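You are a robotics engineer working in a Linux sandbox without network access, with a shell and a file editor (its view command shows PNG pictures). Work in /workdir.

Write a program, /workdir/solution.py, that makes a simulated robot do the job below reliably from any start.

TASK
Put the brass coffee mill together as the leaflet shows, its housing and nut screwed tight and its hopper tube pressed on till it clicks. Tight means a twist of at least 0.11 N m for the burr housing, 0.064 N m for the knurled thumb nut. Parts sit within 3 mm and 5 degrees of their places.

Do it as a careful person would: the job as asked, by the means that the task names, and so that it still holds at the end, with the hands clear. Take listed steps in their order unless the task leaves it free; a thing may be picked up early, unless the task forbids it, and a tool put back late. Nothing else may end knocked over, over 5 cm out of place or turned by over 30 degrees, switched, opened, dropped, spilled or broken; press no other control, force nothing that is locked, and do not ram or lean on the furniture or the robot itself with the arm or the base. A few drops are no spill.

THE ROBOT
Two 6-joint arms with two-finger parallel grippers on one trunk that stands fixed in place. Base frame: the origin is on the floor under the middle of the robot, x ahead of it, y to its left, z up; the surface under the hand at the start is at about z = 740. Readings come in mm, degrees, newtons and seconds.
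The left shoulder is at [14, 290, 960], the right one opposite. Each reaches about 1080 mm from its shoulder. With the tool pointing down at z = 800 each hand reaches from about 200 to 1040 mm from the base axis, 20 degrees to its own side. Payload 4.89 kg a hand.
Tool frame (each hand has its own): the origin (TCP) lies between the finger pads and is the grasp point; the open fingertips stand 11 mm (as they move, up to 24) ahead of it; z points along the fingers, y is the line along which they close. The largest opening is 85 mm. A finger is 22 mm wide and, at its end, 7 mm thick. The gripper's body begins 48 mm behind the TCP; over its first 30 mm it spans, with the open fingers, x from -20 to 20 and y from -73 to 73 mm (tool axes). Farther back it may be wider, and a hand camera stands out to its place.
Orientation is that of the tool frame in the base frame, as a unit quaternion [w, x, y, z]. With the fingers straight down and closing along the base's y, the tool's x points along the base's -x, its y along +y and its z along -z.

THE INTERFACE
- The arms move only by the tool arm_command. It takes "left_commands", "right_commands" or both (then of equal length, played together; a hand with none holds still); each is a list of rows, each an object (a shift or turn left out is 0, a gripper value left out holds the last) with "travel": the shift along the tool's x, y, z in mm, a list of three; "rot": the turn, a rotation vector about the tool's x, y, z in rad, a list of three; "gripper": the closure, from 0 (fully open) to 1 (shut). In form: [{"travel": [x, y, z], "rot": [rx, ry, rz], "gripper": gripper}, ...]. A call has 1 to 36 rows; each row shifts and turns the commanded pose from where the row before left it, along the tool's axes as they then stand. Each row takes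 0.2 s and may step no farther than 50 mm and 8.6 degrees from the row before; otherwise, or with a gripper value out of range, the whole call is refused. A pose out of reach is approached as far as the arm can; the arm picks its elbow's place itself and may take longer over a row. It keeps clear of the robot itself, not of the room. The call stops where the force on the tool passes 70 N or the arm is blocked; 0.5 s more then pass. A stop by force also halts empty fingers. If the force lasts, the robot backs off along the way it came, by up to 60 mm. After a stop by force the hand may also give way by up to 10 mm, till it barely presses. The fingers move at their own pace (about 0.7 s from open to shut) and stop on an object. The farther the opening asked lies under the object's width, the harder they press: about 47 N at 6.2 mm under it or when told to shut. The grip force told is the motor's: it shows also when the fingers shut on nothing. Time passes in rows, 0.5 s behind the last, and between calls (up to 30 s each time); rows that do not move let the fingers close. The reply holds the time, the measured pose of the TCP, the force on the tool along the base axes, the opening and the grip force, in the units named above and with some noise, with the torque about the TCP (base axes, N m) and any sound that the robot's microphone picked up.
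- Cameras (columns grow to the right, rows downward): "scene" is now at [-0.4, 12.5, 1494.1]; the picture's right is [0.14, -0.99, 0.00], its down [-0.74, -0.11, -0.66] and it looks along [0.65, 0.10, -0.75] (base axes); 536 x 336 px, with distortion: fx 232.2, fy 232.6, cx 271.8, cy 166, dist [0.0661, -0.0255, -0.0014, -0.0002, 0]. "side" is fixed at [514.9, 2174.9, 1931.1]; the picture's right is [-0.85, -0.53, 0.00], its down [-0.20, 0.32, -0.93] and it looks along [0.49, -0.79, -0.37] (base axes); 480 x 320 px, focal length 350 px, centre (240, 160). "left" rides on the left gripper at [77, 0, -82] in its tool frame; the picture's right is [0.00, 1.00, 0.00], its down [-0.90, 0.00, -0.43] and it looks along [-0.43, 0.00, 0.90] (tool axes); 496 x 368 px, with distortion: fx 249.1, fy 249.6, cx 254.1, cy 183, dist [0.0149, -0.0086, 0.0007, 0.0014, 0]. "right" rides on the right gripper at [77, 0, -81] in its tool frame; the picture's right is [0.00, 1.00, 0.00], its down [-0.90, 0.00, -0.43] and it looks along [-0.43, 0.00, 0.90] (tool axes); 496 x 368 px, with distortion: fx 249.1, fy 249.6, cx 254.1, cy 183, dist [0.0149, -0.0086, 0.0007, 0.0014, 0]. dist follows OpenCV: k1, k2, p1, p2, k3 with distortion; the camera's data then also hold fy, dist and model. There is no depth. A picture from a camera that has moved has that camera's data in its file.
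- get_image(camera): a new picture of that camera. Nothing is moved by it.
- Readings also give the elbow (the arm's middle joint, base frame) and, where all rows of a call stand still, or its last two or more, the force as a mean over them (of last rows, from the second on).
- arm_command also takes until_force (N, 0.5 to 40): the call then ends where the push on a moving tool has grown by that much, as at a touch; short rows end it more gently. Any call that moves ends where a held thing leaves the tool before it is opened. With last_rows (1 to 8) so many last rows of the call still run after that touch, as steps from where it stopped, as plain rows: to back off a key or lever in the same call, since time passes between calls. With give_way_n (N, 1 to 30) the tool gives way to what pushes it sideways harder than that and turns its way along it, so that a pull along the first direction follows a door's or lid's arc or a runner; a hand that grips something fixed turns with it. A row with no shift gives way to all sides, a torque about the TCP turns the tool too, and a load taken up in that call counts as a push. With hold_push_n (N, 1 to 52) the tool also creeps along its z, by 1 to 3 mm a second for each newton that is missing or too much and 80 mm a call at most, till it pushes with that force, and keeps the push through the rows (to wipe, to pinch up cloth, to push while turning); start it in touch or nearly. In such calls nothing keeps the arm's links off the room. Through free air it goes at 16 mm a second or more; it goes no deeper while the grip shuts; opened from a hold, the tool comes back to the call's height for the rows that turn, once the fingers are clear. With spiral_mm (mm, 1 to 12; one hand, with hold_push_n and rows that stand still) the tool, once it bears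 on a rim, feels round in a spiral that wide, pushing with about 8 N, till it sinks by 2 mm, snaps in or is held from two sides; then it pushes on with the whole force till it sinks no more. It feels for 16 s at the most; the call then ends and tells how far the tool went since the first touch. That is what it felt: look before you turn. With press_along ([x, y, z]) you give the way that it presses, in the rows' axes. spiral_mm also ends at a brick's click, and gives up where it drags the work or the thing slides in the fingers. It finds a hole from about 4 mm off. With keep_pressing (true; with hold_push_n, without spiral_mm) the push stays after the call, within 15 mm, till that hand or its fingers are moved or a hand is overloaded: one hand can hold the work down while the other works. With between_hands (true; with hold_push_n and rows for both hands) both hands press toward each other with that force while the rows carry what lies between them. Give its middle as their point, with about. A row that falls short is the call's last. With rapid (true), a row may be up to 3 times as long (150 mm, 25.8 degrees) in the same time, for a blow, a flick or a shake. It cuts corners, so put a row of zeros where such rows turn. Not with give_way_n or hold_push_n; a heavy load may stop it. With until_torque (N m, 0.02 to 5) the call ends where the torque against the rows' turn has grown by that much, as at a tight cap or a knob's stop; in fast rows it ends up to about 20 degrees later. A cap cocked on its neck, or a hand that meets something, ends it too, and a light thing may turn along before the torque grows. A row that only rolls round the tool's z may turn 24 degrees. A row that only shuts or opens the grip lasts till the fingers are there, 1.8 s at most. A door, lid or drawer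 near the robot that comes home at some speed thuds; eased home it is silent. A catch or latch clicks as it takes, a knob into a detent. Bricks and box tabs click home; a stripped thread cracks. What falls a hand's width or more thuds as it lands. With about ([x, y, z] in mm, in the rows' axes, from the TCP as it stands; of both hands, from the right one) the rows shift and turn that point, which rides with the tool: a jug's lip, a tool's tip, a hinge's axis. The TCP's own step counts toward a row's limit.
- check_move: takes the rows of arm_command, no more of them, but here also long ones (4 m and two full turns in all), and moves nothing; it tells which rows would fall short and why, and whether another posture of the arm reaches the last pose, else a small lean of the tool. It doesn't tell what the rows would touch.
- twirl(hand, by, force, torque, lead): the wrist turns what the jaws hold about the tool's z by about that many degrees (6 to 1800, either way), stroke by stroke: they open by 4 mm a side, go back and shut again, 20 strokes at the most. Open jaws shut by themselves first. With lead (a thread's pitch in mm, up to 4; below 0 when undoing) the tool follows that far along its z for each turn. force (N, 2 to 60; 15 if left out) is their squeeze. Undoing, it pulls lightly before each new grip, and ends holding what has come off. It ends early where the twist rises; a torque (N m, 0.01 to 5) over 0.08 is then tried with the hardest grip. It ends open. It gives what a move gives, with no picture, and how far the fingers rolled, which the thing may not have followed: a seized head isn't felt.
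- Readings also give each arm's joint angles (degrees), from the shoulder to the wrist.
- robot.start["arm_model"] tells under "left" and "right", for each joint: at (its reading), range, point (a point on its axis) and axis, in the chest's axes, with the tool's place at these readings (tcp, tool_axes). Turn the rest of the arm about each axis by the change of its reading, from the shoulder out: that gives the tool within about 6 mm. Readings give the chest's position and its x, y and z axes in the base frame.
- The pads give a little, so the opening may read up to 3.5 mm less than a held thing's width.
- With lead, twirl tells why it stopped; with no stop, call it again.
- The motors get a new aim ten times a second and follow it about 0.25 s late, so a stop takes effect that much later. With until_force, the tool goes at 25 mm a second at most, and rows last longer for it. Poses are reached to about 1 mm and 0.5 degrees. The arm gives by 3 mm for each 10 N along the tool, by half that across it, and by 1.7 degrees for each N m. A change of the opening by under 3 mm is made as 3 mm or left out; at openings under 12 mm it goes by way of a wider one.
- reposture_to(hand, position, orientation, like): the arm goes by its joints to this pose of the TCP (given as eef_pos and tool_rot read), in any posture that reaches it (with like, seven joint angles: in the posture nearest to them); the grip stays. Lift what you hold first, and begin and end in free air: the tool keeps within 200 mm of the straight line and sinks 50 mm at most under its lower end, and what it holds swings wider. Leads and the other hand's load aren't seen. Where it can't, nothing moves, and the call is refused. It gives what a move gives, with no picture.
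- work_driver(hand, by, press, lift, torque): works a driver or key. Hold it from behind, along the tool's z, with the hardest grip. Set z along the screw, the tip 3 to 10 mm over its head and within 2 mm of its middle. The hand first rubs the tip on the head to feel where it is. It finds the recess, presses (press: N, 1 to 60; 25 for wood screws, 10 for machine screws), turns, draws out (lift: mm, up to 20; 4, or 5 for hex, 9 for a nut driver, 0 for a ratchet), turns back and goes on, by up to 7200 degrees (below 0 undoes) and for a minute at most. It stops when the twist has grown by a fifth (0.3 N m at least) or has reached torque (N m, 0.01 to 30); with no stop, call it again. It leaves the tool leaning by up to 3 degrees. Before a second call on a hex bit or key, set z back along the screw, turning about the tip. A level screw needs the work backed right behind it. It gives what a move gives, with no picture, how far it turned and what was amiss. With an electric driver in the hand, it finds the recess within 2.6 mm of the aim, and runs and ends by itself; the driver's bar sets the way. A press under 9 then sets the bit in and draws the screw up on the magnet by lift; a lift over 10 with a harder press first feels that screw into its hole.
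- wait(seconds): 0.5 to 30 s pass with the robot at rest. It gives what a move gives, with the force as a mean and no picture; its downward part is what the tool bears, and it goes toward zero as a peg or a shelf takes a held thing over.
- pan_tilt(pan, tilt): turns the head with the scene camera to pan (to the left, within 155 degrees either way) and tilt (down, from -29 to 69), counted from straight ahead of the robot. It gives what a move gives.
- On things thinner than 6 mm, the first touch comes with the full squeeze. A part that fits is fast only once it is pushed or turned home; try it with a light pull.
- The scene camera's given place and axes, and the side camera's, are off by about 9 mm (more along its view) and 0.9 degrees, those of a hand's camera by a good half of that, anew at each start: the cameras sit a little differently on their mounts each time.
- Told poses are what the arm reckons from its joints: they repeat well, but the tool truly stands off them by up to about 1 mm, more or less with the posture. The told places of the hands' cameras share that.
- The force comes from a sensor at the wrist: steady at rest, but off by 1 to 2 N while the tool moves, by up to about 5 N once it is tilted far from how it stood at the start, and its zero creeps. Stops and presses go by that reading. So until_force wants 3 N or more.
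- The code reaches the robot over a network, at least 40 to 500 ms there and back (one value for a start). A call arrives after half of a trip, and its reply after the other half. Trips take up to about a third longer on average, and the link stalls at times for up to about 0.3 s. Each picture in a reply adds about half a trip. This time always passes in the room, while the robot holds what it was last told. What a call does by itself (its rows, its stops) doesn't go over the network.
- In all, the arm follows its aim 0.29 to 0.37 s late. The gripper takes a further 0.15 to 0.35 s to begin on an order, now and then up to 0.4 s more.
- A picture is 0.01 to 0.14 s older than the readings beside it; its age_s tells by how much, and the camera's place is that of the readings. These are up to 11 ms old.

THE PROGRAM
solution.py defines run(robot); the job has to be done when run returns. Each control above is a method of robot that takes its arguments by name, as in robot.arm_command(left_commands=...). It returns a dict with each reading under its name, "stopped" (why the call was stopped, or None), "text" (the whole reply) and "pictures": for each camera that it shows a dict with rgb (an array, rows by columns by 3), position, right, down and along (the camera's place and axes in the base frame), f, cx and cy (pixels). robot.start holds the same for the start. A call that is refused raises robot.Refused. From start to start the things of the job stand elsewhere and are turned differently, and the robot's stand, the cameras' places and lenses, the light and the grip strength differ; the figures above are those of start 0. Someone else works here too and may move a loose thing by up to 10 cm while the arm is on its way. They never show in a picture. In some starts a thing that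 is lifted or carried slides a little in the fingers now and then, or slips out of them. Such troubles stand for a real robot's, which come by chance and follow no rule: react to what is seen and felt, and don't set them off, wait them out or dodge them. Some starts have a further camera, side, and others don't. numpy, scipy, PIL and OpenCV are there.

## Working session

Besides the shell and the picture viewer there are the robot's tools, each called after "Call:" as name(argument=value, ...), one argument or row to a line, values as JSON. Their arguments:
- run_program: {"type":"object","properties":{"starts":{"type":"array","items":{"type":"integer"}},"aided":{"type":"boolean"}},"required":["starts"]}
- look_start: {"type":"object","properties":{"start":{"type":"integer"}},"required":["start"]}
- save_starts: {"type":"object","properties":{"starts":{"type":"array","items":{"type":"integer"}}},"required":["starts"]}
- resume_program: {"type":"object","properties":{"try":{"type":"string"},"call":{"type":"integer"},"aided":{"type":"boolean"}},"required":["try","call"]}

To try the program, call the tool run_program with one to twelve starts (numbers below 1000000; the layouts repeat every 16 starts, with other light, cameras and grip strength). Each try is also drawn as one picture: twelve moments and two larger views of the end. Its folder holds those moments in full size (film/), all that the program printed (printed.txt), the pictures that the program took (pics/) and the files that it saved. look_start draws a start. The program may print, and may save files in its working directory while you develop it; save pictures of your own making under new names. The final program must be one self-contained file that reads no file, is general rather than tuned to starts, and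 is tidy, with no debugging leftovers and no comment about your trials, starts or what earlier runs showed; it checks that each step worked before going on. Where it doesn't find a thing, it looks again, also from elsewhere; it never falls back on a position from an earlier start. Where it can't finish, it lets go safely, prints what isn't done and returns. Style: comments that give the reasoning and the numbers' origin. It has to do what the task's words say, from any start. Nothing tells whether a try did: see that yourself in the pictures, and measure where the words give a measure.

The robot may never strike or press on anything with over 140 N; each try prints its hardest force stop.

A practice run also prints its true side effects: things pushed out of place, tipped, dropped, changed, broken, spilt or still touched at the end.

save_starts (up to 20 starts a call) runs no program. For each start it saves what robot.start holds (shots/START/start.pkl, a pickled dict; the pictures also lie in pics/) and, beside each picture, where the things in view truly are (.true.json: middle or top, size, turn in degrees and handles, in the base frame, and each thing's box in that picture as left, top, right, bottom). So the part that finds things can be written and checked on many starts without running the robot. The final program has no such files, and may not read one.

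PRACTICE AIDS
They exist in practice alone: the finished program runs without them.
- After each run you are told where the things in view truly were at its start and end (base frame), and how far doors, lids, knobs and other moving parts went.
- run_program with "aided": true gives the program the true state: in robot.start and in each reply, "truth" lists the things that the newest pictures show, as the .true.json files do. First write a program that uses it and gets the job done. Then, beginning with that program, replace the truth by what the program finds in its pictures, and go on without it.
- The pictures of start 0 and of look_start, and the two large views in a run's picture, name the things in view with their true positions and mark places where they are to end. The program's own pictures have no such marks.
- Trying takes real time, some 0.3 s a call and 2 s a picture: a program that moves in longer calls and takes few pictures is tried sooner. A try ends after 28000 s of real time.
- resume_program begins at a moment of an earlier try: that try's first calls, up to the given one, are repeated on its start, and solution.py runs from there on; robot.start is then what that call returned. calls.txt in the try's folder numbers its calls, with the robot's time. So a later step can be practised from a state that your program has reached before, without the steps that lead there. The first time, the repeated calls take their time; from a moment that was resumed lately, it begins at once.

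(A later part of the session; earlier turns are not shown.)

```bash
cd /workdir && ls && wc -l src/* && cat dev/build.sh && cat dev/harness.py
```

```text
dev
pics
runs
shots
solution.py
src
start0
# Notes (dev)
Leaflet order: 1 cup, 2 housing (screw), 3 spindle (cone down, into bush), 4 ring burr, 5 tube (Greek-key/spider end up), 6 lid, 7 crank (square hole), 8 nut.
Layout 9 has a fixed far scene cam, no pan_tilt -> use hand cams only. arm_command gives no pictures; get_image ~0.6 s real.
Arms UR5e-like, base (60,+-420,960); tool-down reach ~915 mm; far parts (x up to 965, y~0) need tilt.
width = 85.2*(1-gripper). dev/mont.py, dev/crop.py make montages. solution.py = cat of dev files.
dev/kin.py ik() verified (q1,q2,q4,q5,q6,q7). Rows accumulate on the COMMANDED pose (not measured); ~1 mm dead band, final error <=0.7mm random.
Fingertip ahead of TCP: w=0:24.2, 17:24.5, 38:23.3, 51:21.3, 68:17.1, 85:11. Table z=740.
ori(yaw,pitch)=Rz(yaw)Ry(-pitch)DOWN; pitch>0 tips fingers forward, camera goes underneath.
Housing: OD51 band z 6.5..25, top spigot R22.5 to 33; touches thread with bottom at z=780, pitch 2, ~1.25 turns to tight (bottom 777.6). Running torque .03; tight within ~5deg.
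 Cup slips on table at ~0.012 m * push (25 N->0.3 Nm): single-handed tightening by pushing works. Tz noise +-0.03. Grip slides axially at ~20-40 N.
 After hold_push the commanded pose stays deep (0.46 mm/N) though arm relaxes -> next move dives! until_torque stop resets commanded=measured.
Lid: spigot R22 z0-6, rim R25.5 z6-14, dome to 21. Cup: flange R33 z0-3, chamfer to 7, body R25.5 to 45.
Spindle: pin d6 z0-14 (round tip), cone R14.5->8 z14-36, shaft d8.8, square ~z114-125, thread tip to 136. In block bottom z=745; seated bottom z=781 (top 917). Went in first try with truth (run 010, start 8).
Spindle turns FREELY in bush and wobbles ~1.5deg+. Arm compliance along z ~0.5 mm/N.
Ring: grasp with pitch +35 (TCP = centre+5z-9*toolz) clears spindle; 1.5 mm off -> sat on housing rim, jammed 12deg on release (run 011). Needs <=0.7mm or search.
 (correction: in 011/012 the fingertips were level with ring bottom and so could hit the housing rim; grip ring higher.) Ring seated z 797..821. Spindle can rest leaning 3deg (run 012).
Tube truth yaw = direction of its TOP (key band) end. Replays (resume) are not exactly identical.
Tube: grasp lying with ori(yaw toward bottom end, +30), upright at pitch -60 (camera on top sees spider). Put hub over (leaning) tip, down till bottom ~824, centre, down; resistance from bottom 804; r['heard']=='snap' at ~25 N; seated 803..878 (run 014). Lying tube's truth yaw is unreliable.
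  115 src/p1_base.py
  143 src/p2_shapes.py
  396 src/p3_vision.py
  198 src/p4_arm.py
  283 src/p5_bench.py
  305 src/p6_job.py
 1440 total
#!/bin/bash
# build.sh [dev [steps]]
cd /workdir; cat src/p*.py > solution.py
if [ "$1" = dev ]; then echo "STEPS = ${2:-99}" >> solution.py; cat dev/harness.py >> solution.py; fi
python3 -c "compile(open('solution.py').read(),'s','exec')" && wc -l solution.py


# ======== dev harness (never in the final program)
import pickle as _pk, time as _tm, traceback as _tb, sys as _sys
np.set_printoptions(precision=2, suppress=True, linewidth=200)
_S = {'n': 0, 'calls': 0, 't': 0, 'truth': {}, 'log': None}
_NM = {'mill cup':'cup','burr housing':'housing','burr spindle':'spindle','ring burr':'ring','hopper tube':'tube','domed lid':'lid','mill crank':'crank','knurled thumb nut':'nut','spindle block':'block'}
def _log(*a):
    _S['log'].write(' '.join(map(str, a)) + '\n'); _S['log'].flush()
_print = print
def print(*a):
    _log('##', f"t={_S['t']:.0f}", *a)
    if not str(a[0]).startswith('Done'): _print(f"t={_S['t']:.0f}", *a)
def _P(T): return f"{T[:3,3]} tilt {turn_of(leaning(T[:3,2]))[:2]} hd {heading(T[:3,0]):.1f}"
def _who():
    f = _sys._getframe(2); out = []
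    while f and len(out) < 3:
        if f.f_code.co_name not in ('move', 'rise', 'w', '<listcomp>', 'persist'): out.append(f.f_code.co_name)
        f = f.f_back
    return '<'.join(out[:2])
_call = Arm.call
def _c(self, control, **a):
    _call(self, control, **a); r = self.readings; _S['t'] = r['t']; _S['calls'] += 1
    rows = a.get(self.name + '_commands', [])
    T = self.pose
    _log(f"c{_S['calls']} t={r['t']:.1f} {self.name[0]} {_who()} n={len(rows)} p={T[:3,3]} daim={(self.aim-T)[:3,3].round(1)} yaw={yaw_of(T):.1f} q7={self.roll:.0f} w={self.opening} g={r[self.name+'_gripper_force']} F={self.force} Tz={self.twist}",
         ('STOP ' + str(self.stopped)[:70]) if self.stopped else '', ('HEARD ' + str(r.get('heard'))) if r.get('heard') else '')
Arm.call = _c
def _look(self):
    r = self.robot.get_image(camera=self.name); p = dict(r['pictures'][self.name]); _S['n'] += 1; _S['calls'] += 1
    v = View(p, self.mount, self.pose, self.opening)
    p['rgb'] = cv2.imencode('.png', np.asarray(p['rgb']))[1]
    who = _who(); job = _S['job']
    _pk.dump({'pic': p, 'arm': self.name, 'tool': self.pose, 'opening': self.opening, 'truth': r.get('truth'), 'mount': self.mount.copy(),
              'parts': dict(job.parts), 'load': self.load and tuple(self.load), 'mill': job.mill}, open(f"v{_S['n']:03d}_{who.split('<')[0]}.pkl", 'wb'))
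    tr = [f"{_NM[t['name']]} {t['centre'][:2]} z{t['foot_top_z'][0]:.0f} y{t['yaw']:.0f} t{t['tilt']}" for t in r.get('truth') or []
          if t['name'] in _NM and norm(np.array(t['centre'][:2]) - self.pose[:2, 3]) < 100]
    _log(f"v{_S['n']:03d} {who}", '; '.join(tr).replace('.0', ''))
    return v
Arm.look = _look
_locate = locate
def locate(view, shape, guesses, *a, **k):
    T, s = _locate(view, shape, guesses, *a, **k)
    who = _who()
    if 'detect' not in who:
        name = next((n for n in SHAPES if SHAPES[n] is shape), '?')
        _log(f"   fit {who} {name} s={s:.2f} {_P(T)} moved {(T - guesses[0])[:3,3]}")
    return T, s
_centre = Arm.centre
def w(self, point, place):
    _centre(self, point, place); _log('   miss', (place - placed(self.pose, point))[:2], 'lean', turn_of(leaning(self.held[:3,2]))[:2])
Arm.centre = w
_detect = detect
def detect(*a, **k):
    F = _detect(*a, **k)
    for n, T in F.items(): _log('   detect', n, _P(T))
    return F
_init = Assembly.__init__
def _i(self, robot): _init(self, robot); _S['job'] = self
Assembly.__init__ = _i
_steps = Assembly.steps
Assembly.steps = lambda self: _steps(self)[:STEPS]
_run = run
def run(robot):
    _S['log'] = open('log.txt', 'w'); t = _tm.process_time()
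    try: _run(robot)
    except Exception: print(_tb.format_exc()[-900:])
    for a in _S['job'].arms: _log('mount', a.name, a.mount[:3, 3], turn_of(a.mount))
    print(f"end cpu {_tm.process_time()-t:.0f} calls {_S['calls']}")
```

```bash
cd /workdir && cat src/p1* src/p2*
```

```text
"""Assembles the brass coffee mill in the order of its leaflet.

Cup, burr housing (screwed), spindle, ring burr, hopper tube (pressed till it clicks), lid,
crank, thumb nut (screwed).

All seeing is done with the two hand cameras. Colour blobs tell roughly where the parts lie;
the edges of small geometric models, fitted to close pictures, then tell exactly where a part is
on the table, in the fingers or on the mill. Every part is lowered under a force guard, and the
height at which it comes to rest tells whether it went in.

Units are mm, degrees, N and N m. A pose is a 4 x 4 matrix in the base frame. A part's own frame
has its origin in the middle of its underside and z along its axis, up as it sits in the mill.
"""
from collections import namedtuple
from functools import cached_property
from itertools import product
from operator import itemgetter

import cv2
import numpy as np
from numpy.linalg import inv, norm
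from scipy.spatial.distance import cdist
from scipy.spatial.transform import Rotation

TABLE = 740.0
X, Y, Z = np.eye(3)
first = itemgetter(0)


class Trouble(Exception):
    """A step did not work out; the message says why."""


class Missing(Trouble):
    """A part is not where it was thought to be, and has to be looked for."""

    def __init__(self, name, how):
        super().__init__(f"the {name} {how}")
        self.name = name


# ---------------------------------------------------------------------------------- geometry

def pose(position=(0, 0, 0), rotation=np.eye(3)):
    matrix = np.eye(4)
    matrix[:3, :3], matrix[:3, 3] = rotation, position
    return matrix


def turn(vector):
    """The rotation matrix of a rotation vector in degrees."""
    return Rotation.from_rotvec(vector, degrees=True).as_matrix()


def turn_of(rotation):
    return Rotation.from_matrix(rotation[:3, :3]).as_rotvec(degrees=True)


def shifted(frame, shift):
    return pose(shift) @ frame


def turned(frame, vector, centre):
    """The pose turned by a rotation vector (base axes) about a point."""
    return pose(centre, turn(vector)) @ pose(-np.asarray(centre)) @ frame


def placed(frame, points):
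    return np.asarray(points) @ frame[:3, :3].T + frame[:3, 3]


def between(start, goal, share):
    rotation = start[:3, :3] @ turn(share * turn_of(inv(start) @ goal))
    return pose(start[:3, 3] + share * (goal[:3, 3] - start[:3, 3]), rotation)


def unit(vectors):
    return vectors / (norm(vectors, axis=-1, keepdims=True) + 1e-12)


def heading(vector):
    return np.degrees(np.arctan2(vector[1], vector[0]))


def direction(degrees):
    return turn(degrees * Z)[:, 0]


def wrapped(angle, period=360.0):
    return (angle + period / 2) % period - period / 2


def tilt(frame):
    return np.degrees(np.arccos(np.clip(frame[2, 2], -1, 1)))


def leaning(axis):
    """The least rotation that takes the vertical to an axis."""
    return turn(np.degrees(np.arccos(np.clip(unit(axis)[2], -1, 1))) * unit(np.cross(Z, axis)))


def levelled(frame):
    """The frame's rotation with its tilt taken out."""
    return leaning(frame[:3, 2]).T @ frame[:3, :3]


def attitude(yaw, pitch):
    """Tool axes with the fingers closing level: pointing down, then tipped by pitch towards the
    heading yaw. A negative pitch swings the camera up, over the fingertips."""
    return turn(yaw * Z) @ turn(-pitch * Y) @ np.diag([-1.0, 1.0, -1.0])


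def yaw_of(tool):
    return heading(tool[:3, 1]) - 90


# ------------------------------------------------------------------------------------ shapes

EDGE_SPACING = 1.5


def circle(radius, height, count):
    angles = np.linspace(0, 2 * np.pi, count, endpoint=False)
    return np.c_[radius * np.cos(angles), radius * np.sin(angles), np.full(count, height)]


def straight_edge(start, end):
    """Points along a straight edge, its corners left out, each with the edge's direction."""
    count = max(2, int(norm(end - start) / EDGE_SPACING))
    points = start + np.outer((np.arange(count) + 1) / (count + 1), end - start)
    return np.c_[points, np.tile(unit(end - start), (count, 1))]


class Turned:
    """A solid of revolution. Its outline lists (radius, height), up the outside and down the inside."""
    CELL = 0.2

    def __init__(self, outline, offset=0.0):
        self.outline, self.offset = np.array(outline, float), offset * X
        self.sides = list(zip(self.outline, np.roll(self.outline, -1, 0)))
        self.hulls = [np.vstack([circle(*low, 20), circle(*high, 20)]) + self.offset
                      for low, high in self.sides if high[1] > low[1]]
        ways = unit(np.roll(self.outline, -1, 0) - self.outline)
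        sharp = (ways * np.roll(ways, 1, 0)).sum(1) < np.cos(np.radians(25))
        rims = np.vstack([circle(r, z, max(20, int(2 * np.pi * r / EDGE_SPACING)))
                          for r, z in self.outline[sharp] if r > 0])
        self.rims = np.c_[rims + self.offset, unit(np.cross(Z, rims))]
        cells = np.round(self.outline / self.CELL).astype(np.int32)
        self.section = cv2.fillPoly(np.zeros(cells.max(0)[::-1] + 3, np.uint8), [cells], 1)
        self.section = cv2.erode(self.section, np.ones((3, 3), np.uint8)) > 0

    def edges(self, eye):
        """The rims, and the lines along which the flanks turn away from the eye."""
        eye, edges = eye - self.offset, [self.rims]
        for (r0, z0), (r1, z1) in self.sides:
            if z1 - z0 < 2:
                continue
            cosine = (r0 + (eye[2] - z0) * (r1 - r0) / (z1 - z0)) / (norm(eye[:2]) + 1e-9)
            for sign in (-1, 1) if abs(cosine) < 1 else ():
                out = direction(heading(eye) + sign * np.degrees(np.arccos(cosine)))
                edges.append(straight_edge(self.offset + r0 * out + z0 * Z, self.offset + r1 * out + z1 * Z))
        return np.vstack(edges)

    def contains(self, points):
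        column = np.round(norm((points - self.offset)[..., :2], axis=-1) / self.CELL).astype(int)
        row = np.round(points[..., 2] / self.CELL).astype(int)
        rows, columns = self.section.shape
        return (row > 0) & self.section[np.clip(row, 0, rows - 1), np.minimum(column, columns - 1)]


class Wire:
    """Bare straight edges, given as pairs of ends."""
    hulls = ()

    def __init__(self, *pairs):
        self.rims = np.vstack([straight_edge(*np.array(pair, float)) for pair in pairs])

    def edges(self, eye):
        return self.rims

    def contains(self, points):
        return np.zeros(points.shape[:-1], bool)


class Box(Wire):
    def __init__(self, x, y, z):
        corners = np.array([(a, b, c) for a in x for b in y for c in z], float)
        super().__init__(*[(a, b) for i, a in enumerate(corners) for b in corners[:i] if (a != b).sum() == 1])
        self.hulls, self.low, self.high = [corners], corners.min(0), corners.max(0)

    def contains(self, points):
        return ((points > self.low + 0.1) & (points < self.high - 0.1)).all(-1)


def sleeve(inner, outer, low, high):
    return Turned([(inner, low), (outer, low), (outer, high), (inner, high)])


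def fingertip(opening):
    """How far the fingertips stand ahead of the TCP; the linkage draws them back as they open."""
    return np.interp(opening, [0, 17, 38, 51, 68, 85], [24.2, 24.5, 23.3, 21.3, 17.1, 11.0])


def finger_shape(opening):
    """Pads, their backs and the links behind them: what the fingers hide from the camera."""
    tip, side = fingertip(opening), opening / 2
    boxes = [(11, 0, 7, 38, 0), (8, 7, 14, 42, 4), (14, 1, 22, 75, 39), (19, 22, 60, 75, 52)]
    return [Box((-half, half), (sign * (side + inner), sign * (side + outer)), (tip - back, tip - front))
            for half, inner, outer, back, front in boxes for sign in (-1, 1)]


# The edges of the wide open pads that the camera sees against the table (tool frame).
PAD_EDGES = [Wire(*[np.array(pair) * [1, sign, 1] for sign in (-1, 1) for pair in (
    [(10.3, 43, 8.5), (10.3, 48.5, 8.5)], [(-11, 42.6, -25), (-11, 42.6, 4)],
    [(-6, 42.6, 10.8), (6, 42.6, 10.8)], [(11, 49, 0), (11, 49, 6)])])]

# The parts' sizes were measured by triangulation in close pictures.
KNOB_REACH = 68.5
SQUARE_HOLE = [(3.3 * a, 3.3 * b, 14) for a, b in ((1, 1), (-1, 1), (-1, -1), (1, -1), (1, 1))]
SHAPES = {
    "cup": [Turned([(0, 0), (33, 0), (33, 3), (25.4, 6.9), (25.5, 45), (22.6, 45), (22.6, 2), (0, 2)])],
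    "housing": [Turned([(17, 0), (22.3, 0), (22.3, 8), (25.2, 8), (25.5, 25), (22.5, 25), (22.5, 33),
                        (20.4, 33), (20.4, 19), (17, 19)]),
                Turned([(3.3, 3), (6.5, 3), (6.5, 15), (4.3, 15)])],
    "spindle": [Turned([(0, 0), (3, 1), (3, 14), (14.2, 14), (7.5, 36), (4.4, 36), (4.4, 112), (0, 112)]),
                Box((-3.1, 3.1), (-3.1, 3.1), (112, 123)),
                Turned([(0, 123), (2.9, 123), (2.9, 135), (2.1, 136), (0, 136)])],
    "ring": [Turned([(15.5, 0), (20, 0), (19.9, 24), (10.8, 24)])],
    "tube": [sleeve(22.9, 25.5, 0, 75), sleeve(4.8, 9.3, 59.5, 65.5)],
    "lid": [Turned([(19, 0), (22, 0), (22, 6), (25.5, 6), (25.5, 14), (16, 18.5), (4.7, 21), (4.7, 15), (19, 10)])],
    "crank": [Box((-8, 8), (-8, 8), (0, 14)), Wire(*zip(SQUARE_HOLE, SQUARE_HOLE[1:])),
              Box((8, 76), (-6, 6), (0, 3)),
              Turned([(0, 3), (7, 3), (9.5, 12), (9.5, 27), (6, 32), (0, 32)], KNOB_REACH)],
    "nut": [sleeve(3, 9.5, 0, 13)],
    "block": [Box((-35, 35), (-35, 35), (0, 19))],
}
# The height of each part's underside in the finished mill, in the leaflet's order.
SEAT = {"cup": 0, "housing": 36, "spindle": 39, "ring": 55, "tube": 61, "lid": 130, "crank": 151, "nut": 165}
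BODY = ("cup", "housing", "ring", "tube", "lid")
SHAPES.update({"mill up to the " + top: [Turned(solid.outline + [0, SEAT[name]])
                                         for name in BODY[:BODY.index(top) + 1] for solid in SHAPES[name]]
               for top in BODY[1:]})


def cloud(shape):
    """Points some 8 mm apart all over a shape, for judging clearances."""
    hulls = [hull for solid in shape for hull in solid.hulls]
    points = np.vstack([np.linspace(hull, np.roll(hull, by, 0), 12).reshape(-1, 3)
                        for hull in hulls for by in (1, 2, len(hull) // 2)])
    return points[np.unique(points // 8, axis=0, return_index=True)[1]]


CLOUD = {name: cloud(shape) for name, shape in SHAPES.items()}
CORNERS = {name: np.vstack([hull for solid in shape for hull in solid.hulls]) for name, shape in SHAPES.items()}
MIDDLE = {name: (corners.min(0) + corners.max(0)) / 2 for name, corners in CORNERS.items()}
HEIGHT = {name: corners[:, 2].max() for name, corners in CORNERS.items()}
STUFF = {**dict.fromkeys(SHAPES, "brass"), "spindle": "steel", "ring": "steel", "crank": "steel", "block": "wood"}
```

```bash
cd /workdir && cat src/p3*
```

```text
# ------------------------------------------------------------------------------ edge fitting

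# How far a fit may shift (mm) and turn (degrees) a part that rests on the table.
ON_TABLE = (3, 3, 0.5, 0, 0, 5)


def sample(image, pixels):
    """The image's values at an array of (column, row) pairs."""
    flat = pixels.reshape(len(pixels), -1, 2).astype(np.float32)
    values = cv2.remap(image, flat, None, cv2.INTER_LINEAR)
    return values.reshape(pixels.shape[:-1] + image.shape[2:])


class View:
    """A picture of a hand camera, with all that is needed to measure in it."""

    def __init__(self, picture, mount, tool, opening):
        self.rgb = np.asarray(picture["rgb"], np.float32)
        axes = np.array([picture["right"], picture["down"], picture["along"]]).T
        self.told = pose(picture["position"], Rotation.from_matrix(axes).as_matrix())
        self.mount, self.tool = mount, tool
        self.fingers = (finger_shape(opening), tool)
        self.focal = np.array([picture["f"], picture.get("fy", picture["f"])])
        self.centre = np.array([picture["cx"], picture["cy"]])
        self.distortion = np.array(picture.get("dist", np.zeros(5)), float)

    @property
    def pose(self):
        return self.told @ self.mount

    def project(self, points):
        local = placed(inv(self.pose), points)
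        depth = np.maximum(local[..., 2], 1.0)
        # Far outside the picture the distortion formula folds back, hence the clipping.
        x, y = np.clip(local[..., 0] / depth, -1.6, 1.6), np.clip(local[..., 1] / depth, -1.6, 1.6)
        k1, k2, p1, p2, k3 = self.distortion
        r2 = x * x + y * y
        gain = 1 + r2 * (k1 + r2 * (k2 + r2 * k3))
        bent = np.stack([x * gain + 2 * p1 * x * y + p2 * (r2 + 2 * x * x),
                         y * gain + p1 * (r2 + 2 * y * y) + 2 * p2 * x * y], -1)
        return bent * self.focal + self.centre

    def on_level(self, pixel, height):
        """The point at that height which is seen at the pixel."""
        ideal = cv2.undistortPoints(((pixel - self.centre) / self.focal).reshape(1, 1, 2), np.eye(3), self.distortion)
        ray = self.pose[:3, :3] @ np.append(ideal, 1)
        return self.pose[:3, 3] + ray * (height - self.pose[2, 3]) / min(ray[2], -1e-3)

    def shows(self, pixels, margin=2):
        return ((pixels >= margin) & (pixels <= np.array(self.rgb.shape[1::-1]) - 1 - margin)).all(-1)

    @cached_property
    def colours(self):
        return colour_masks(self)

    @cached_property
    def slopes(self):
        """Products of the colour gradients (xx, xy, yy), in units of the picture's own grain."""
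        smooth = cv2.GaussianBlur(self.rgb, (0, 0), 0.7)
        dx, dy = cv2.Scharr(smooth, -1, 1, 0), cv2.Scharr(smooth, -1, 0, 1)
        products = np.dstack([(dx * dx).sum(2), (dx * dy).sum(2), (dy * dy).sum(2)])
        return products / max(np.median(products[..., 0] + products[..., 2]), 48.0 ** 2)

    def slope(self, pixels, normals):
        """How steeply the colour changes across each normal; pixels has a row of places per normal."""
        nx, ny = normals[:, :1], normals[:, 1:]
        xx, xy, yy = np.moveaxis(sample(self.slopes, pixels), -1, 0)
        return np.sqrt(np.maximum(xx * nx * nx + 2 * xy * nx * ny + yy * ny * ny, 0))

    def edge_at(self, pixels, normals):
        """From 0 to 1: how clearly an edge with these normals runs through the pixels."""
        clear = self.slope(pixels, normals) - 1.5 * self.slope(pixels, normals[:, ::-1] * [1, -1])
        return np.maximum(clear, 0) / (np.maximum(clear, 0) + 3)


class Contour:
    """The edges of a shape at a pose, as far as they can be seen in a view."""

    def __init__(self, view, shape, frame, others=(), bare=False):
        self.view = view
        eye = view.pose[:3, 3]
        self.edges = np.vstack([solid.edges(placed(inv(frame), eye)) for solid in shape])
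        # An edge that is seen nearly end on keeps fewer of its points, as it has fewer pixels.
        lengths = norm(np.cross(self.edges[:, 3:], unit(self.edges[:, :3] - placed(inv(frame), eye))), axis=1)
        self.edges = self.edges[np.diff(np.cumsum(lengths) // 1, prepend=0) > 0]
        points = placed(frame, self.edges[:, :3])
        steps = np.r_[0.7, np.arange(1.5, 40, 1.5), np.arange(40, 160, 3.0)]
        sight = points[:, None] + unit(eye - points)[:, None] * steps[:, None]
        seen = view.shows(view.project(points), 5)
        for solids, where in [] if bare else [(shape, frame), view.fingers, *others]:
            for solid in solids:
                seen[seen] = ~solid.contains(placed(inv(where), sight[seen])).any(1)
        self.edges = self.edges[seen & (seen.sum() >= 8)]    # fewer points than that tell nothing
        self.put(frame)

    def __len__(self):
        return len(self.edges)

    def put(self, frame):
        """Sets pixels and normals, and pull: pixels along the normal per mm of each base axis."""
        self.points = placed(frame, self.edges[:, :3])
        self.pixels = self.view.project(self.points)
        per_mm = np.stack([self.view.project(self.points + axis) - self.pixels for axis in (X, Y, Z)], -1)
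        along = np.einsum("nij,nj->ni", per_mm, self.edges[:, 3:] @ frame[:3, :3].T)
        self.normals = unit(along[:, ::-1] * [1, -1])
        self.pull = np.einsum("ni,nij->nj", self.normals, per_mm)
        self.per_mm = per_mm

    def support(self, shifts=np.zeros((1, 3))):
        """For each shift of the shape, the share of its edges that the picture bears out."""
        if not len(self):
            return np.zeros(len(shifts))
        pixels = self.pixels[:, None] + np.einsum("nij,sj->nsi", self.per_mm, shifts)
        return self.view.edge_at(pixels, self.normals).mean(0)

    def gaps(self, reach):
        """Pixels along each normal to the picture's nearest strong edge, and a weight for each."""
        steps = np.arange(-reach - 1, reach + 1.1, 0.5)
        places = self.pixels[:, None] + self.normals[:, None] * steps[:, None]
        slope = self.view.slope(places, self.normals)
        before, peak, after = slope[:, :-4], slope[:, 2:-2], slope[:, 4:]
        merit = peak * np.exp(-(steps[2:-2] / reach) ** 2) * ((peak >= slope[:, 1:-3]) & (peak >= slope[:, 3:-1]))
        best = np.arange(len(places)), merit.argmax(1)
        bend = np.maximum(2 * peak[best] - before[best] - after[best], 1e-3)
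        gaps = steps[2:-2][best[1]] + np.clip((after[best] - before[best]) / (2 * bend), -0.5, 0.5)
        clear = self.view.edge_at(places[:, 2:-2][best][:, None], self.normals)[:, 0]
        return gaps, clear ** 2 * (merit[best] > 0) / (1 + (3 * gaps / reach) ** 2) ** 2

    def motion(self, centre):
        """Pixels along the normals per mm of shift and per degree of turn about a centre."""
        return np.c_[self.pull, np.radians(np.cross(self.points - centre, self.pull))]


def stepped(frame, step):
    return shifted(turned(frame, step[3:], frame[:3, 3]), step[:3])


def refine(contours, frame, play, reaches=(3, 3, 2, 2, 1.5, 1.5)):
    """Moves a pose till its contours lie on the pictures' edges. The rows of play are the shifts
    and turns (mm, degrees) by which the pose may well be wrong; it is held in all other ways."""
    play = np.atleast_2d(np.diag(play) if np.ndim(play) == 1 else play)
    contours = list(filter(len, contours))
    used = np.zeros(len(play))
    for reach in reaches:
        normal, right = np.eye(len(play)), -used
        for contour in contours:
            contour.put(frame)
            gaps, weights = contour.gaps(reach)
            motion = contour.motion(frame[:3, 3]) @ play.T
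            normal = normal + motion.T @ (motion * weights[:, None])
            right = right + motion.T @ (gaps * weights)
        step = np.linalg.solve(normal, right)
        used += step
        frame = stepped(frame, step @ play)
    for contour in contours:
        contour.put(frame)
    return frame


def grid(one, other, reach, step):
    """Shifts along two axes, out to a reach."""
    span = np.arange(-round(reach / step), round(reach / step) + 1) * step
    pairs = np.array([(a, b) for a in span for b in span if np.hypot(a, b) <= reach + 1e-6])
    return pairs @ [one, other]


def locate(view, shape, guesses, reach, play, others=(), axes=(X, Y)):
    """The best fit of a shape within reach of any of the guessed poses, and its support."""
    pixel = norm(guesses[0][:3, 3] - view.pose[:3, 3]) / view.focal[0]
    shifts = grid(*axes, reach, max(pixel, reach / 20))
    best = None
    for guess in guesses:
        support = Contour(view, shape, guess, others).support(shifts)
        if best is None or support.max() > best[0]:
            best = support.max(), shifted(guess, shifts[support.argmax()])
    contour = Contour(view, shape, best[1], others)
    return refine([contour], best[1], play), contour.support()[0]


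def calibrate(views, parts):
    """Corrects the mounting of the camera that took these views, with open jaws. The fingertips
    fix where it sits; parts (name: pose) that it saw from several places fix where it points."""
    mount = views[0].mount
    bodies = [(None, [Contour(view, PAD_EDGES, view.tool, bare=True) for view in views])]
    for name, frame in parts.items():
        bodies.append((frame, [Contour(view, SHAPES[name], frame) for view in views]))
    play = np.r_[[5.0] * 3, [0.5 if parts else 0.05] * 3, np.tile([10, 10, 0.5, 0, 0, 5], len(parts))]
    used = np.zeros(len(play))
    for reach in (3, 3, 3, 2, 2, 2, 1.5, 1.5):
        normal, right = np.eye(len(play)), -used
        for index, (frame, contours) in enumerate(bodies):
            for contour in filter(len, contours):
                contour.put(frame if index else contour.view.tool)
                gaps, weights = contour.gaps(reach)
                camera = contour.view.pose
                motion = np.zeros((len(gaps), len(play)))
                if index:
                    motion[:, 6 * index:6 * index + 6] = contour.motion(frame[:3, 3])
                else:
                    weights /= len(views)    # the fingers show the same thing in every view
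                motion[:, :6] = -contour.motion(camera[:3, 3]) @ np.kron(np.eye(2), camera[:3, :3])
                motion *= play
                normal = normal + motion.T @ (motion * weights[:, None])
                right = right + motion.T @ (gaps * weights)
        step = np.linalg.solve(normal, right)
        used += step
        steps = (step * play).reshape(-1, 6)
        mount[:] = mount @ pose(steps[0, :3], turn(steps[0, 3:]))
        bodies[1:] = [(stepped(frame, step), contours) for (frame, contours), step in zip(bodies[1:], steps[1:])]


def calibrate_roughly(views):
    """A first correction of the mounting, which may be off by 20 mm, from the fingertips alone."""
    mount, shifts, trials = views[0].mount, grid(X, Y, 13, 0.6), []
    for depth in np.arange(-27, 27.1, 1.5):
        mount[:] = pose(depth * Z)
        support = sum(Contour(view, PAD_EDGES, view.tool, bare=True).support(shifts @ view.pose[:3, :3].T)
                      for view in views)
        trials.append((support.max(), depth * Z - shifts[support.argmax()]))
    mount[:] = pose(max(trials, key=first)[1])
    calibrate(views, {})


# ------------------------------------------------------------------- finding parts by colour

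def colour_masks(view):
    """Where the picture shows table, brass, wood, steel and dark things. Hues are taken relative
    to the table's, the greenest large surface, so the light and the camera's cast drop out."""
    smooth = cv2.GaussianBlur(view.rgb, (0, 0), 0.9) + 8
    light = smooth[..., 1]
    red, yellow = np.log(smooth[..., 0] / light), np.log(light / smooth[..., 2])
    lit = light > 0.5 * np.percentile(light, 70)
    table = lit & (red <= np.percentile(red[lit], 15))
    for _ in range(3):
        red, yellow = red - np.median(red[table]), yellow - np.median(yellow[table])
        table = lit & (abs(red) < 0.07) & (abs(yellow) < 0.12)
    near = cv2.GaussianBlur(np.dstack([light * table, table]), (0, 0), 20)
    shade = light * (near[..., 1] + 1e-4) / (near[..., 0] + 1e-4 * np.median(light[table]))
    brass = ((yellow > 0.35) & (yellow > 0.9 * red)) | ((shade > 1.25) & (yellow > 0.06))
    wood = (red > 0.36) & ~brass
    steel = (yellow < -0.09) & (red - yellow > 0.2) & (shade > 0.4) & ~wood
    return {"table": table, "brass": brass, "wood": wood, "steel": steel, "dark": (shade < 0.55) & ~brass}


def silhouette(view, shape, frame, window=np.s_[0:, 0:]):
    """Where a shape covers the picture, or a window of it."""
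    mask = np.zeros(view.rgb[window].shape[:2], np.uint8)
    for hull in (hull for solid in shape for hull in solid.hulls):
        pixels = view.project(placed(frame, hull)) - [window[1].start, window[0].start]
        cv2.fillConvexPoly(mask, cv2.convexHull(np.round(8 * pixels).astype(np.int32)), 1, shift=3)
    return mask > 0


class Blob:
    """A patch of foreign colour, with its holes filled."""

    def __init__(self, view, border):
        self.view = view
        left, top, width, height = cv2.boundingRect(border)
        margin = max(width, height)
        self.corner = np.maximum([left - margin, top - margin], 0)
        self.window = np.s_[self.corner[1]:top + height + margin, self.corner[0]:left + width + margin]
        mask = cv2.fillPoly(np.zeros(view.rgb[self.window].shape[:2], np.uint8), [border - self.corner], 1)
        around = cv2.dilate(mask, np.ones((13, 13), np.uint8)) > cv2.dilate(mask, np.ones((7, 7), np.uint8))
        self.mask = mask > 0
        self.middle = np.argwhere(self.mask).mean(0)[::-1] + self.corner
        self.share = {stuff: found[self.window][self.mask].mean() for stuff, found in view.colours.items()}
        self.stuff = max(("brass", "wood", "steel"), key=self.share.get)
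        self.on_table = view.colours["table"][self.window][around].mean() > 0.35

    def outline(self, name, frame):
        return silhouette(self.view, SHAPES[name], frame, self.window)

    def match(self, name, rotation):
        """How well the part, resting on the table like that, covers the blob (0 to 1), and where."""
        frame = resting(name, rotation, (0, 0))
        middle = placed(frame, MIDDLE[name])
        target = self.view.on_level(self.middle, middle[2])
        frame = shifted(frame, target - middle)
        drawn = np.argwhere(self.outline(name, frame))
        if len(drawn):
            frame = shifted(frame, target - self.view.on_level(drawn.mean(0)[::-1] + self.corner, middle[2]))
        drawn = self.outline(name, frame)
        cover = (drawn & self.mask).sum() / (drawn | self.mask).sum()
        # Lid and housing have nearly one outline, but the housing shows steel and table inside.
        if name in ("lid", "housing") and (self.share["brass"] > 0.88) != (name == "lid"):
            cover -= 0.25
        return cover, frame


def blobs_in(view):
    """The blobs on the table that neither the picture's border nor a finger cuts off."""
    masks = view.colours
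    fingers = silhouette(view, *view.fingers)
    for mask in (masks["brass"] | masks["wood"], masks["steel"] | masks["dark"] | masks["wood"]):
        mask = cv2.morphologyEx(mask.astype(np.uint8), cv2.MORPH_CLOSE, np.ones((3, 3), np.uint8))
        mask = cv2.morphologyEx(mask, cv2.MORPH_OPEN, cv2.getStructuringElement(cv2.MORPH_ELLIPSE, (5, 5)))
        for border in cv2.findContours(mask, cv2.RETR_EXTERNAL, cv2.CHAIN_APPROX_SIMPLE)[0]:
            columns, rows = border[:, 0].T
            if 40 < cv2.contourArea(border) < 20000 and view.shows(border).all() and not fingers[rows, columns].any():
                blob = Blob(view, border)
                if blob.on_table:
                    yield blob


def resting(name, rotation, place):
    """The pose of a part that lies on the table, turned like that, with its middle over a place."""
    middle = rotation @ MIDDLE[name]
    return pose([place[0] - middle[0], place[1] - middle[1], TABLE - (CORNERS[name] @ rotation[2]).min()], rotation)


def resting_turns(name, fallen):
    """The ways a part may lie: as it was laid out, or in any way if it has fallen."""
    yaws = [turn(yaw * Z) for yaw in range(0, 360, 15)]
    if name == "block":
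        return yaws[:6]
    if name == "crank":
        return [yaw @ turn(roll * X) for roll in ((0, -90, 90) if fallen else (0,)) for yaw in yaws]
    side = turn({"cup": 100, "spindle": 95}.get(name, 90) * Y)    # a wide foot tips the axis down
    lying = [yaw @ side for yaw in yaws]
    if fallen:
        return lying if name == "spindle" else [np.eye(3), turn(180 * X)] + lying
    return lying + [np.eye(3)] if name == "tube" else [np.eye(3)]


def variants(name, frame, fallen):
    """Poses that a blob's outline can hardly tell apart: a little turned, or end for end."""
    middle = placed(frame, MIDDLE[name])
    lying = abs(tilt(frame) - 90) < 45
    yaws = [-5, 0, 5] if lying or name in ("crank", "block") else [0]
    turns = [turn(yaw * Z) for yaw in yaws]
    if fallen and name in ("housing", "ring", "tube", "lid"):
        turns += [turn(180 * (Z if lying else X)) @ rotation for rotation in turns]
    return [resting(name, rotation @ frame[:3, :3], middle) for rotation in turns]


def engraving(view, frame):
    """How much more of the engraved band shows on a tube's upper half, where it belongs, than on
    its lower half (-1 to 1)."""
    facing = heading(placed(inv(frame), view.pose[:3, 3]))
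    flank = np.array([25.5 * direction(facing + angle) for angle in range(-45, 46, 3)])
    roughness = []
    for start in (43, 16):    # the band spans 45 to 57 mm of the tube's 75
        points = flank[:, None] + np.outer(np.arange(start, start + 16.1, 1), Z)
        light = np.log(sample(view.rgb, view.project(placed(frame, points))).sum(2) + 20)
        roughness.append(abs(2 * light[:, 2:-2] - light[:, 4:] - light[:, :-4]).mean())
    return (roughness[0] - roughness[1]) / (sum(roughness) + 1e-6)


def detect(views, names, known, fallen=False):
    """Rough poses of the named parts on the table, away from the known ones (name: pose).
    Each blob suggests poses; the edges in the three nearest views that show a pose judge it."""
    blobs = [blob for view in views for blob in blobs_in(view)
             if all((blob.outline(*part) & blob.mask).sum() < 0.5 * blob.mask.sum() for part in known.items())]
    others = [(SHAPES[name], frame) for name, frame in known.items()]
    claims = []
    for name in names:
        matches = [max((blob.match(name, rotation) for rotation in resting_turns(name, fallen)), key=first)
                   for blob in blobs if blob.stuff == STUFF[name]]
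        places = []
        for cover, frame in sorted(matches, key=first, reverse=True):
            place = placed(frame, MIDDLE[name])
            if cover < 0.45 or any(norm(place - other) < 15 for other in places):
                continue
            places.append(place)
            clear = [view for view in views if view.shows(view.project(placed(frame, CORNERS[name]))).all()
                     and not (silhouette(view, SHAPES[name], frame) & silhouette(view, *view.fingers)).any()]
            clear.sort(key=lambda view: norm(view.pose[:3, 3] - place))
            fits = [locate(view, SHAPES[name], variants(name, frame, fallen), 6, ON_TABLE, others) for view in clear[:3]]
            if fits:
                frame = fits[0][0]
                if name == "tube" and sum(engraving(view, fit[0]) for view, fit in zip(clear, fits)) < -0.3:
                    frame = turned(frame, 180 * frame[:3, 0], placed(frame, MIDDLE[name]))
                claims.append((cover + np.mean([support for _, support in fits]), name, frame))
    found = {}
    for merit, name, frame in sorted(claims, key=first, reverse=True):
        gaps = [norm(placed(frame, MIDDLE[name]) - placed(where, MIDDLE[other])) for other, where in found.items()]
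        if merit > 0.9 and name not in found and min(gaps, default=np.inf) > 30:
            found[name] = frame
    return found


def map_table(views):
    """Points along the top of whatever may stand behind the visible table (the leaflet there is
    265 mm high), and places on it that are at least 60 mm from its border."""
    cells = np.stack(np.meshgrid(np.arange(300, 1300, 10.0), np.arange(-900, 901, 10.0), TABLE, indexing="ij"), -1)[:, :, 0]
    votes = 0
    for view in views:
        vote = (view.colours["table"] - 0.4) * ~silhouette(view, *view.fingers)
        votes += sample(cv2.blur(vote, (9, 9)), view.project(cells))
    free = cv2.morphologyEx((votes > 0).astype(np.uint8), cv2.MORPH_OPEN, np.ones((3, 3), np.uint8))
    free = cv2.morphologyEx(free, cv2.MORPH_CLOSE, np.ones((11, 11), np.uint8))    # over the parts themselves
    border = cv2.dilate(free, np.ones((3, 3), np.uint8)) > free
    behind = np.cumsum(free, 0) > 15
    return cells[border & behind] + 265 * Z, cells[cv2.distanceTransform(free, cv2.DIST_L2, 5) > 6]
```

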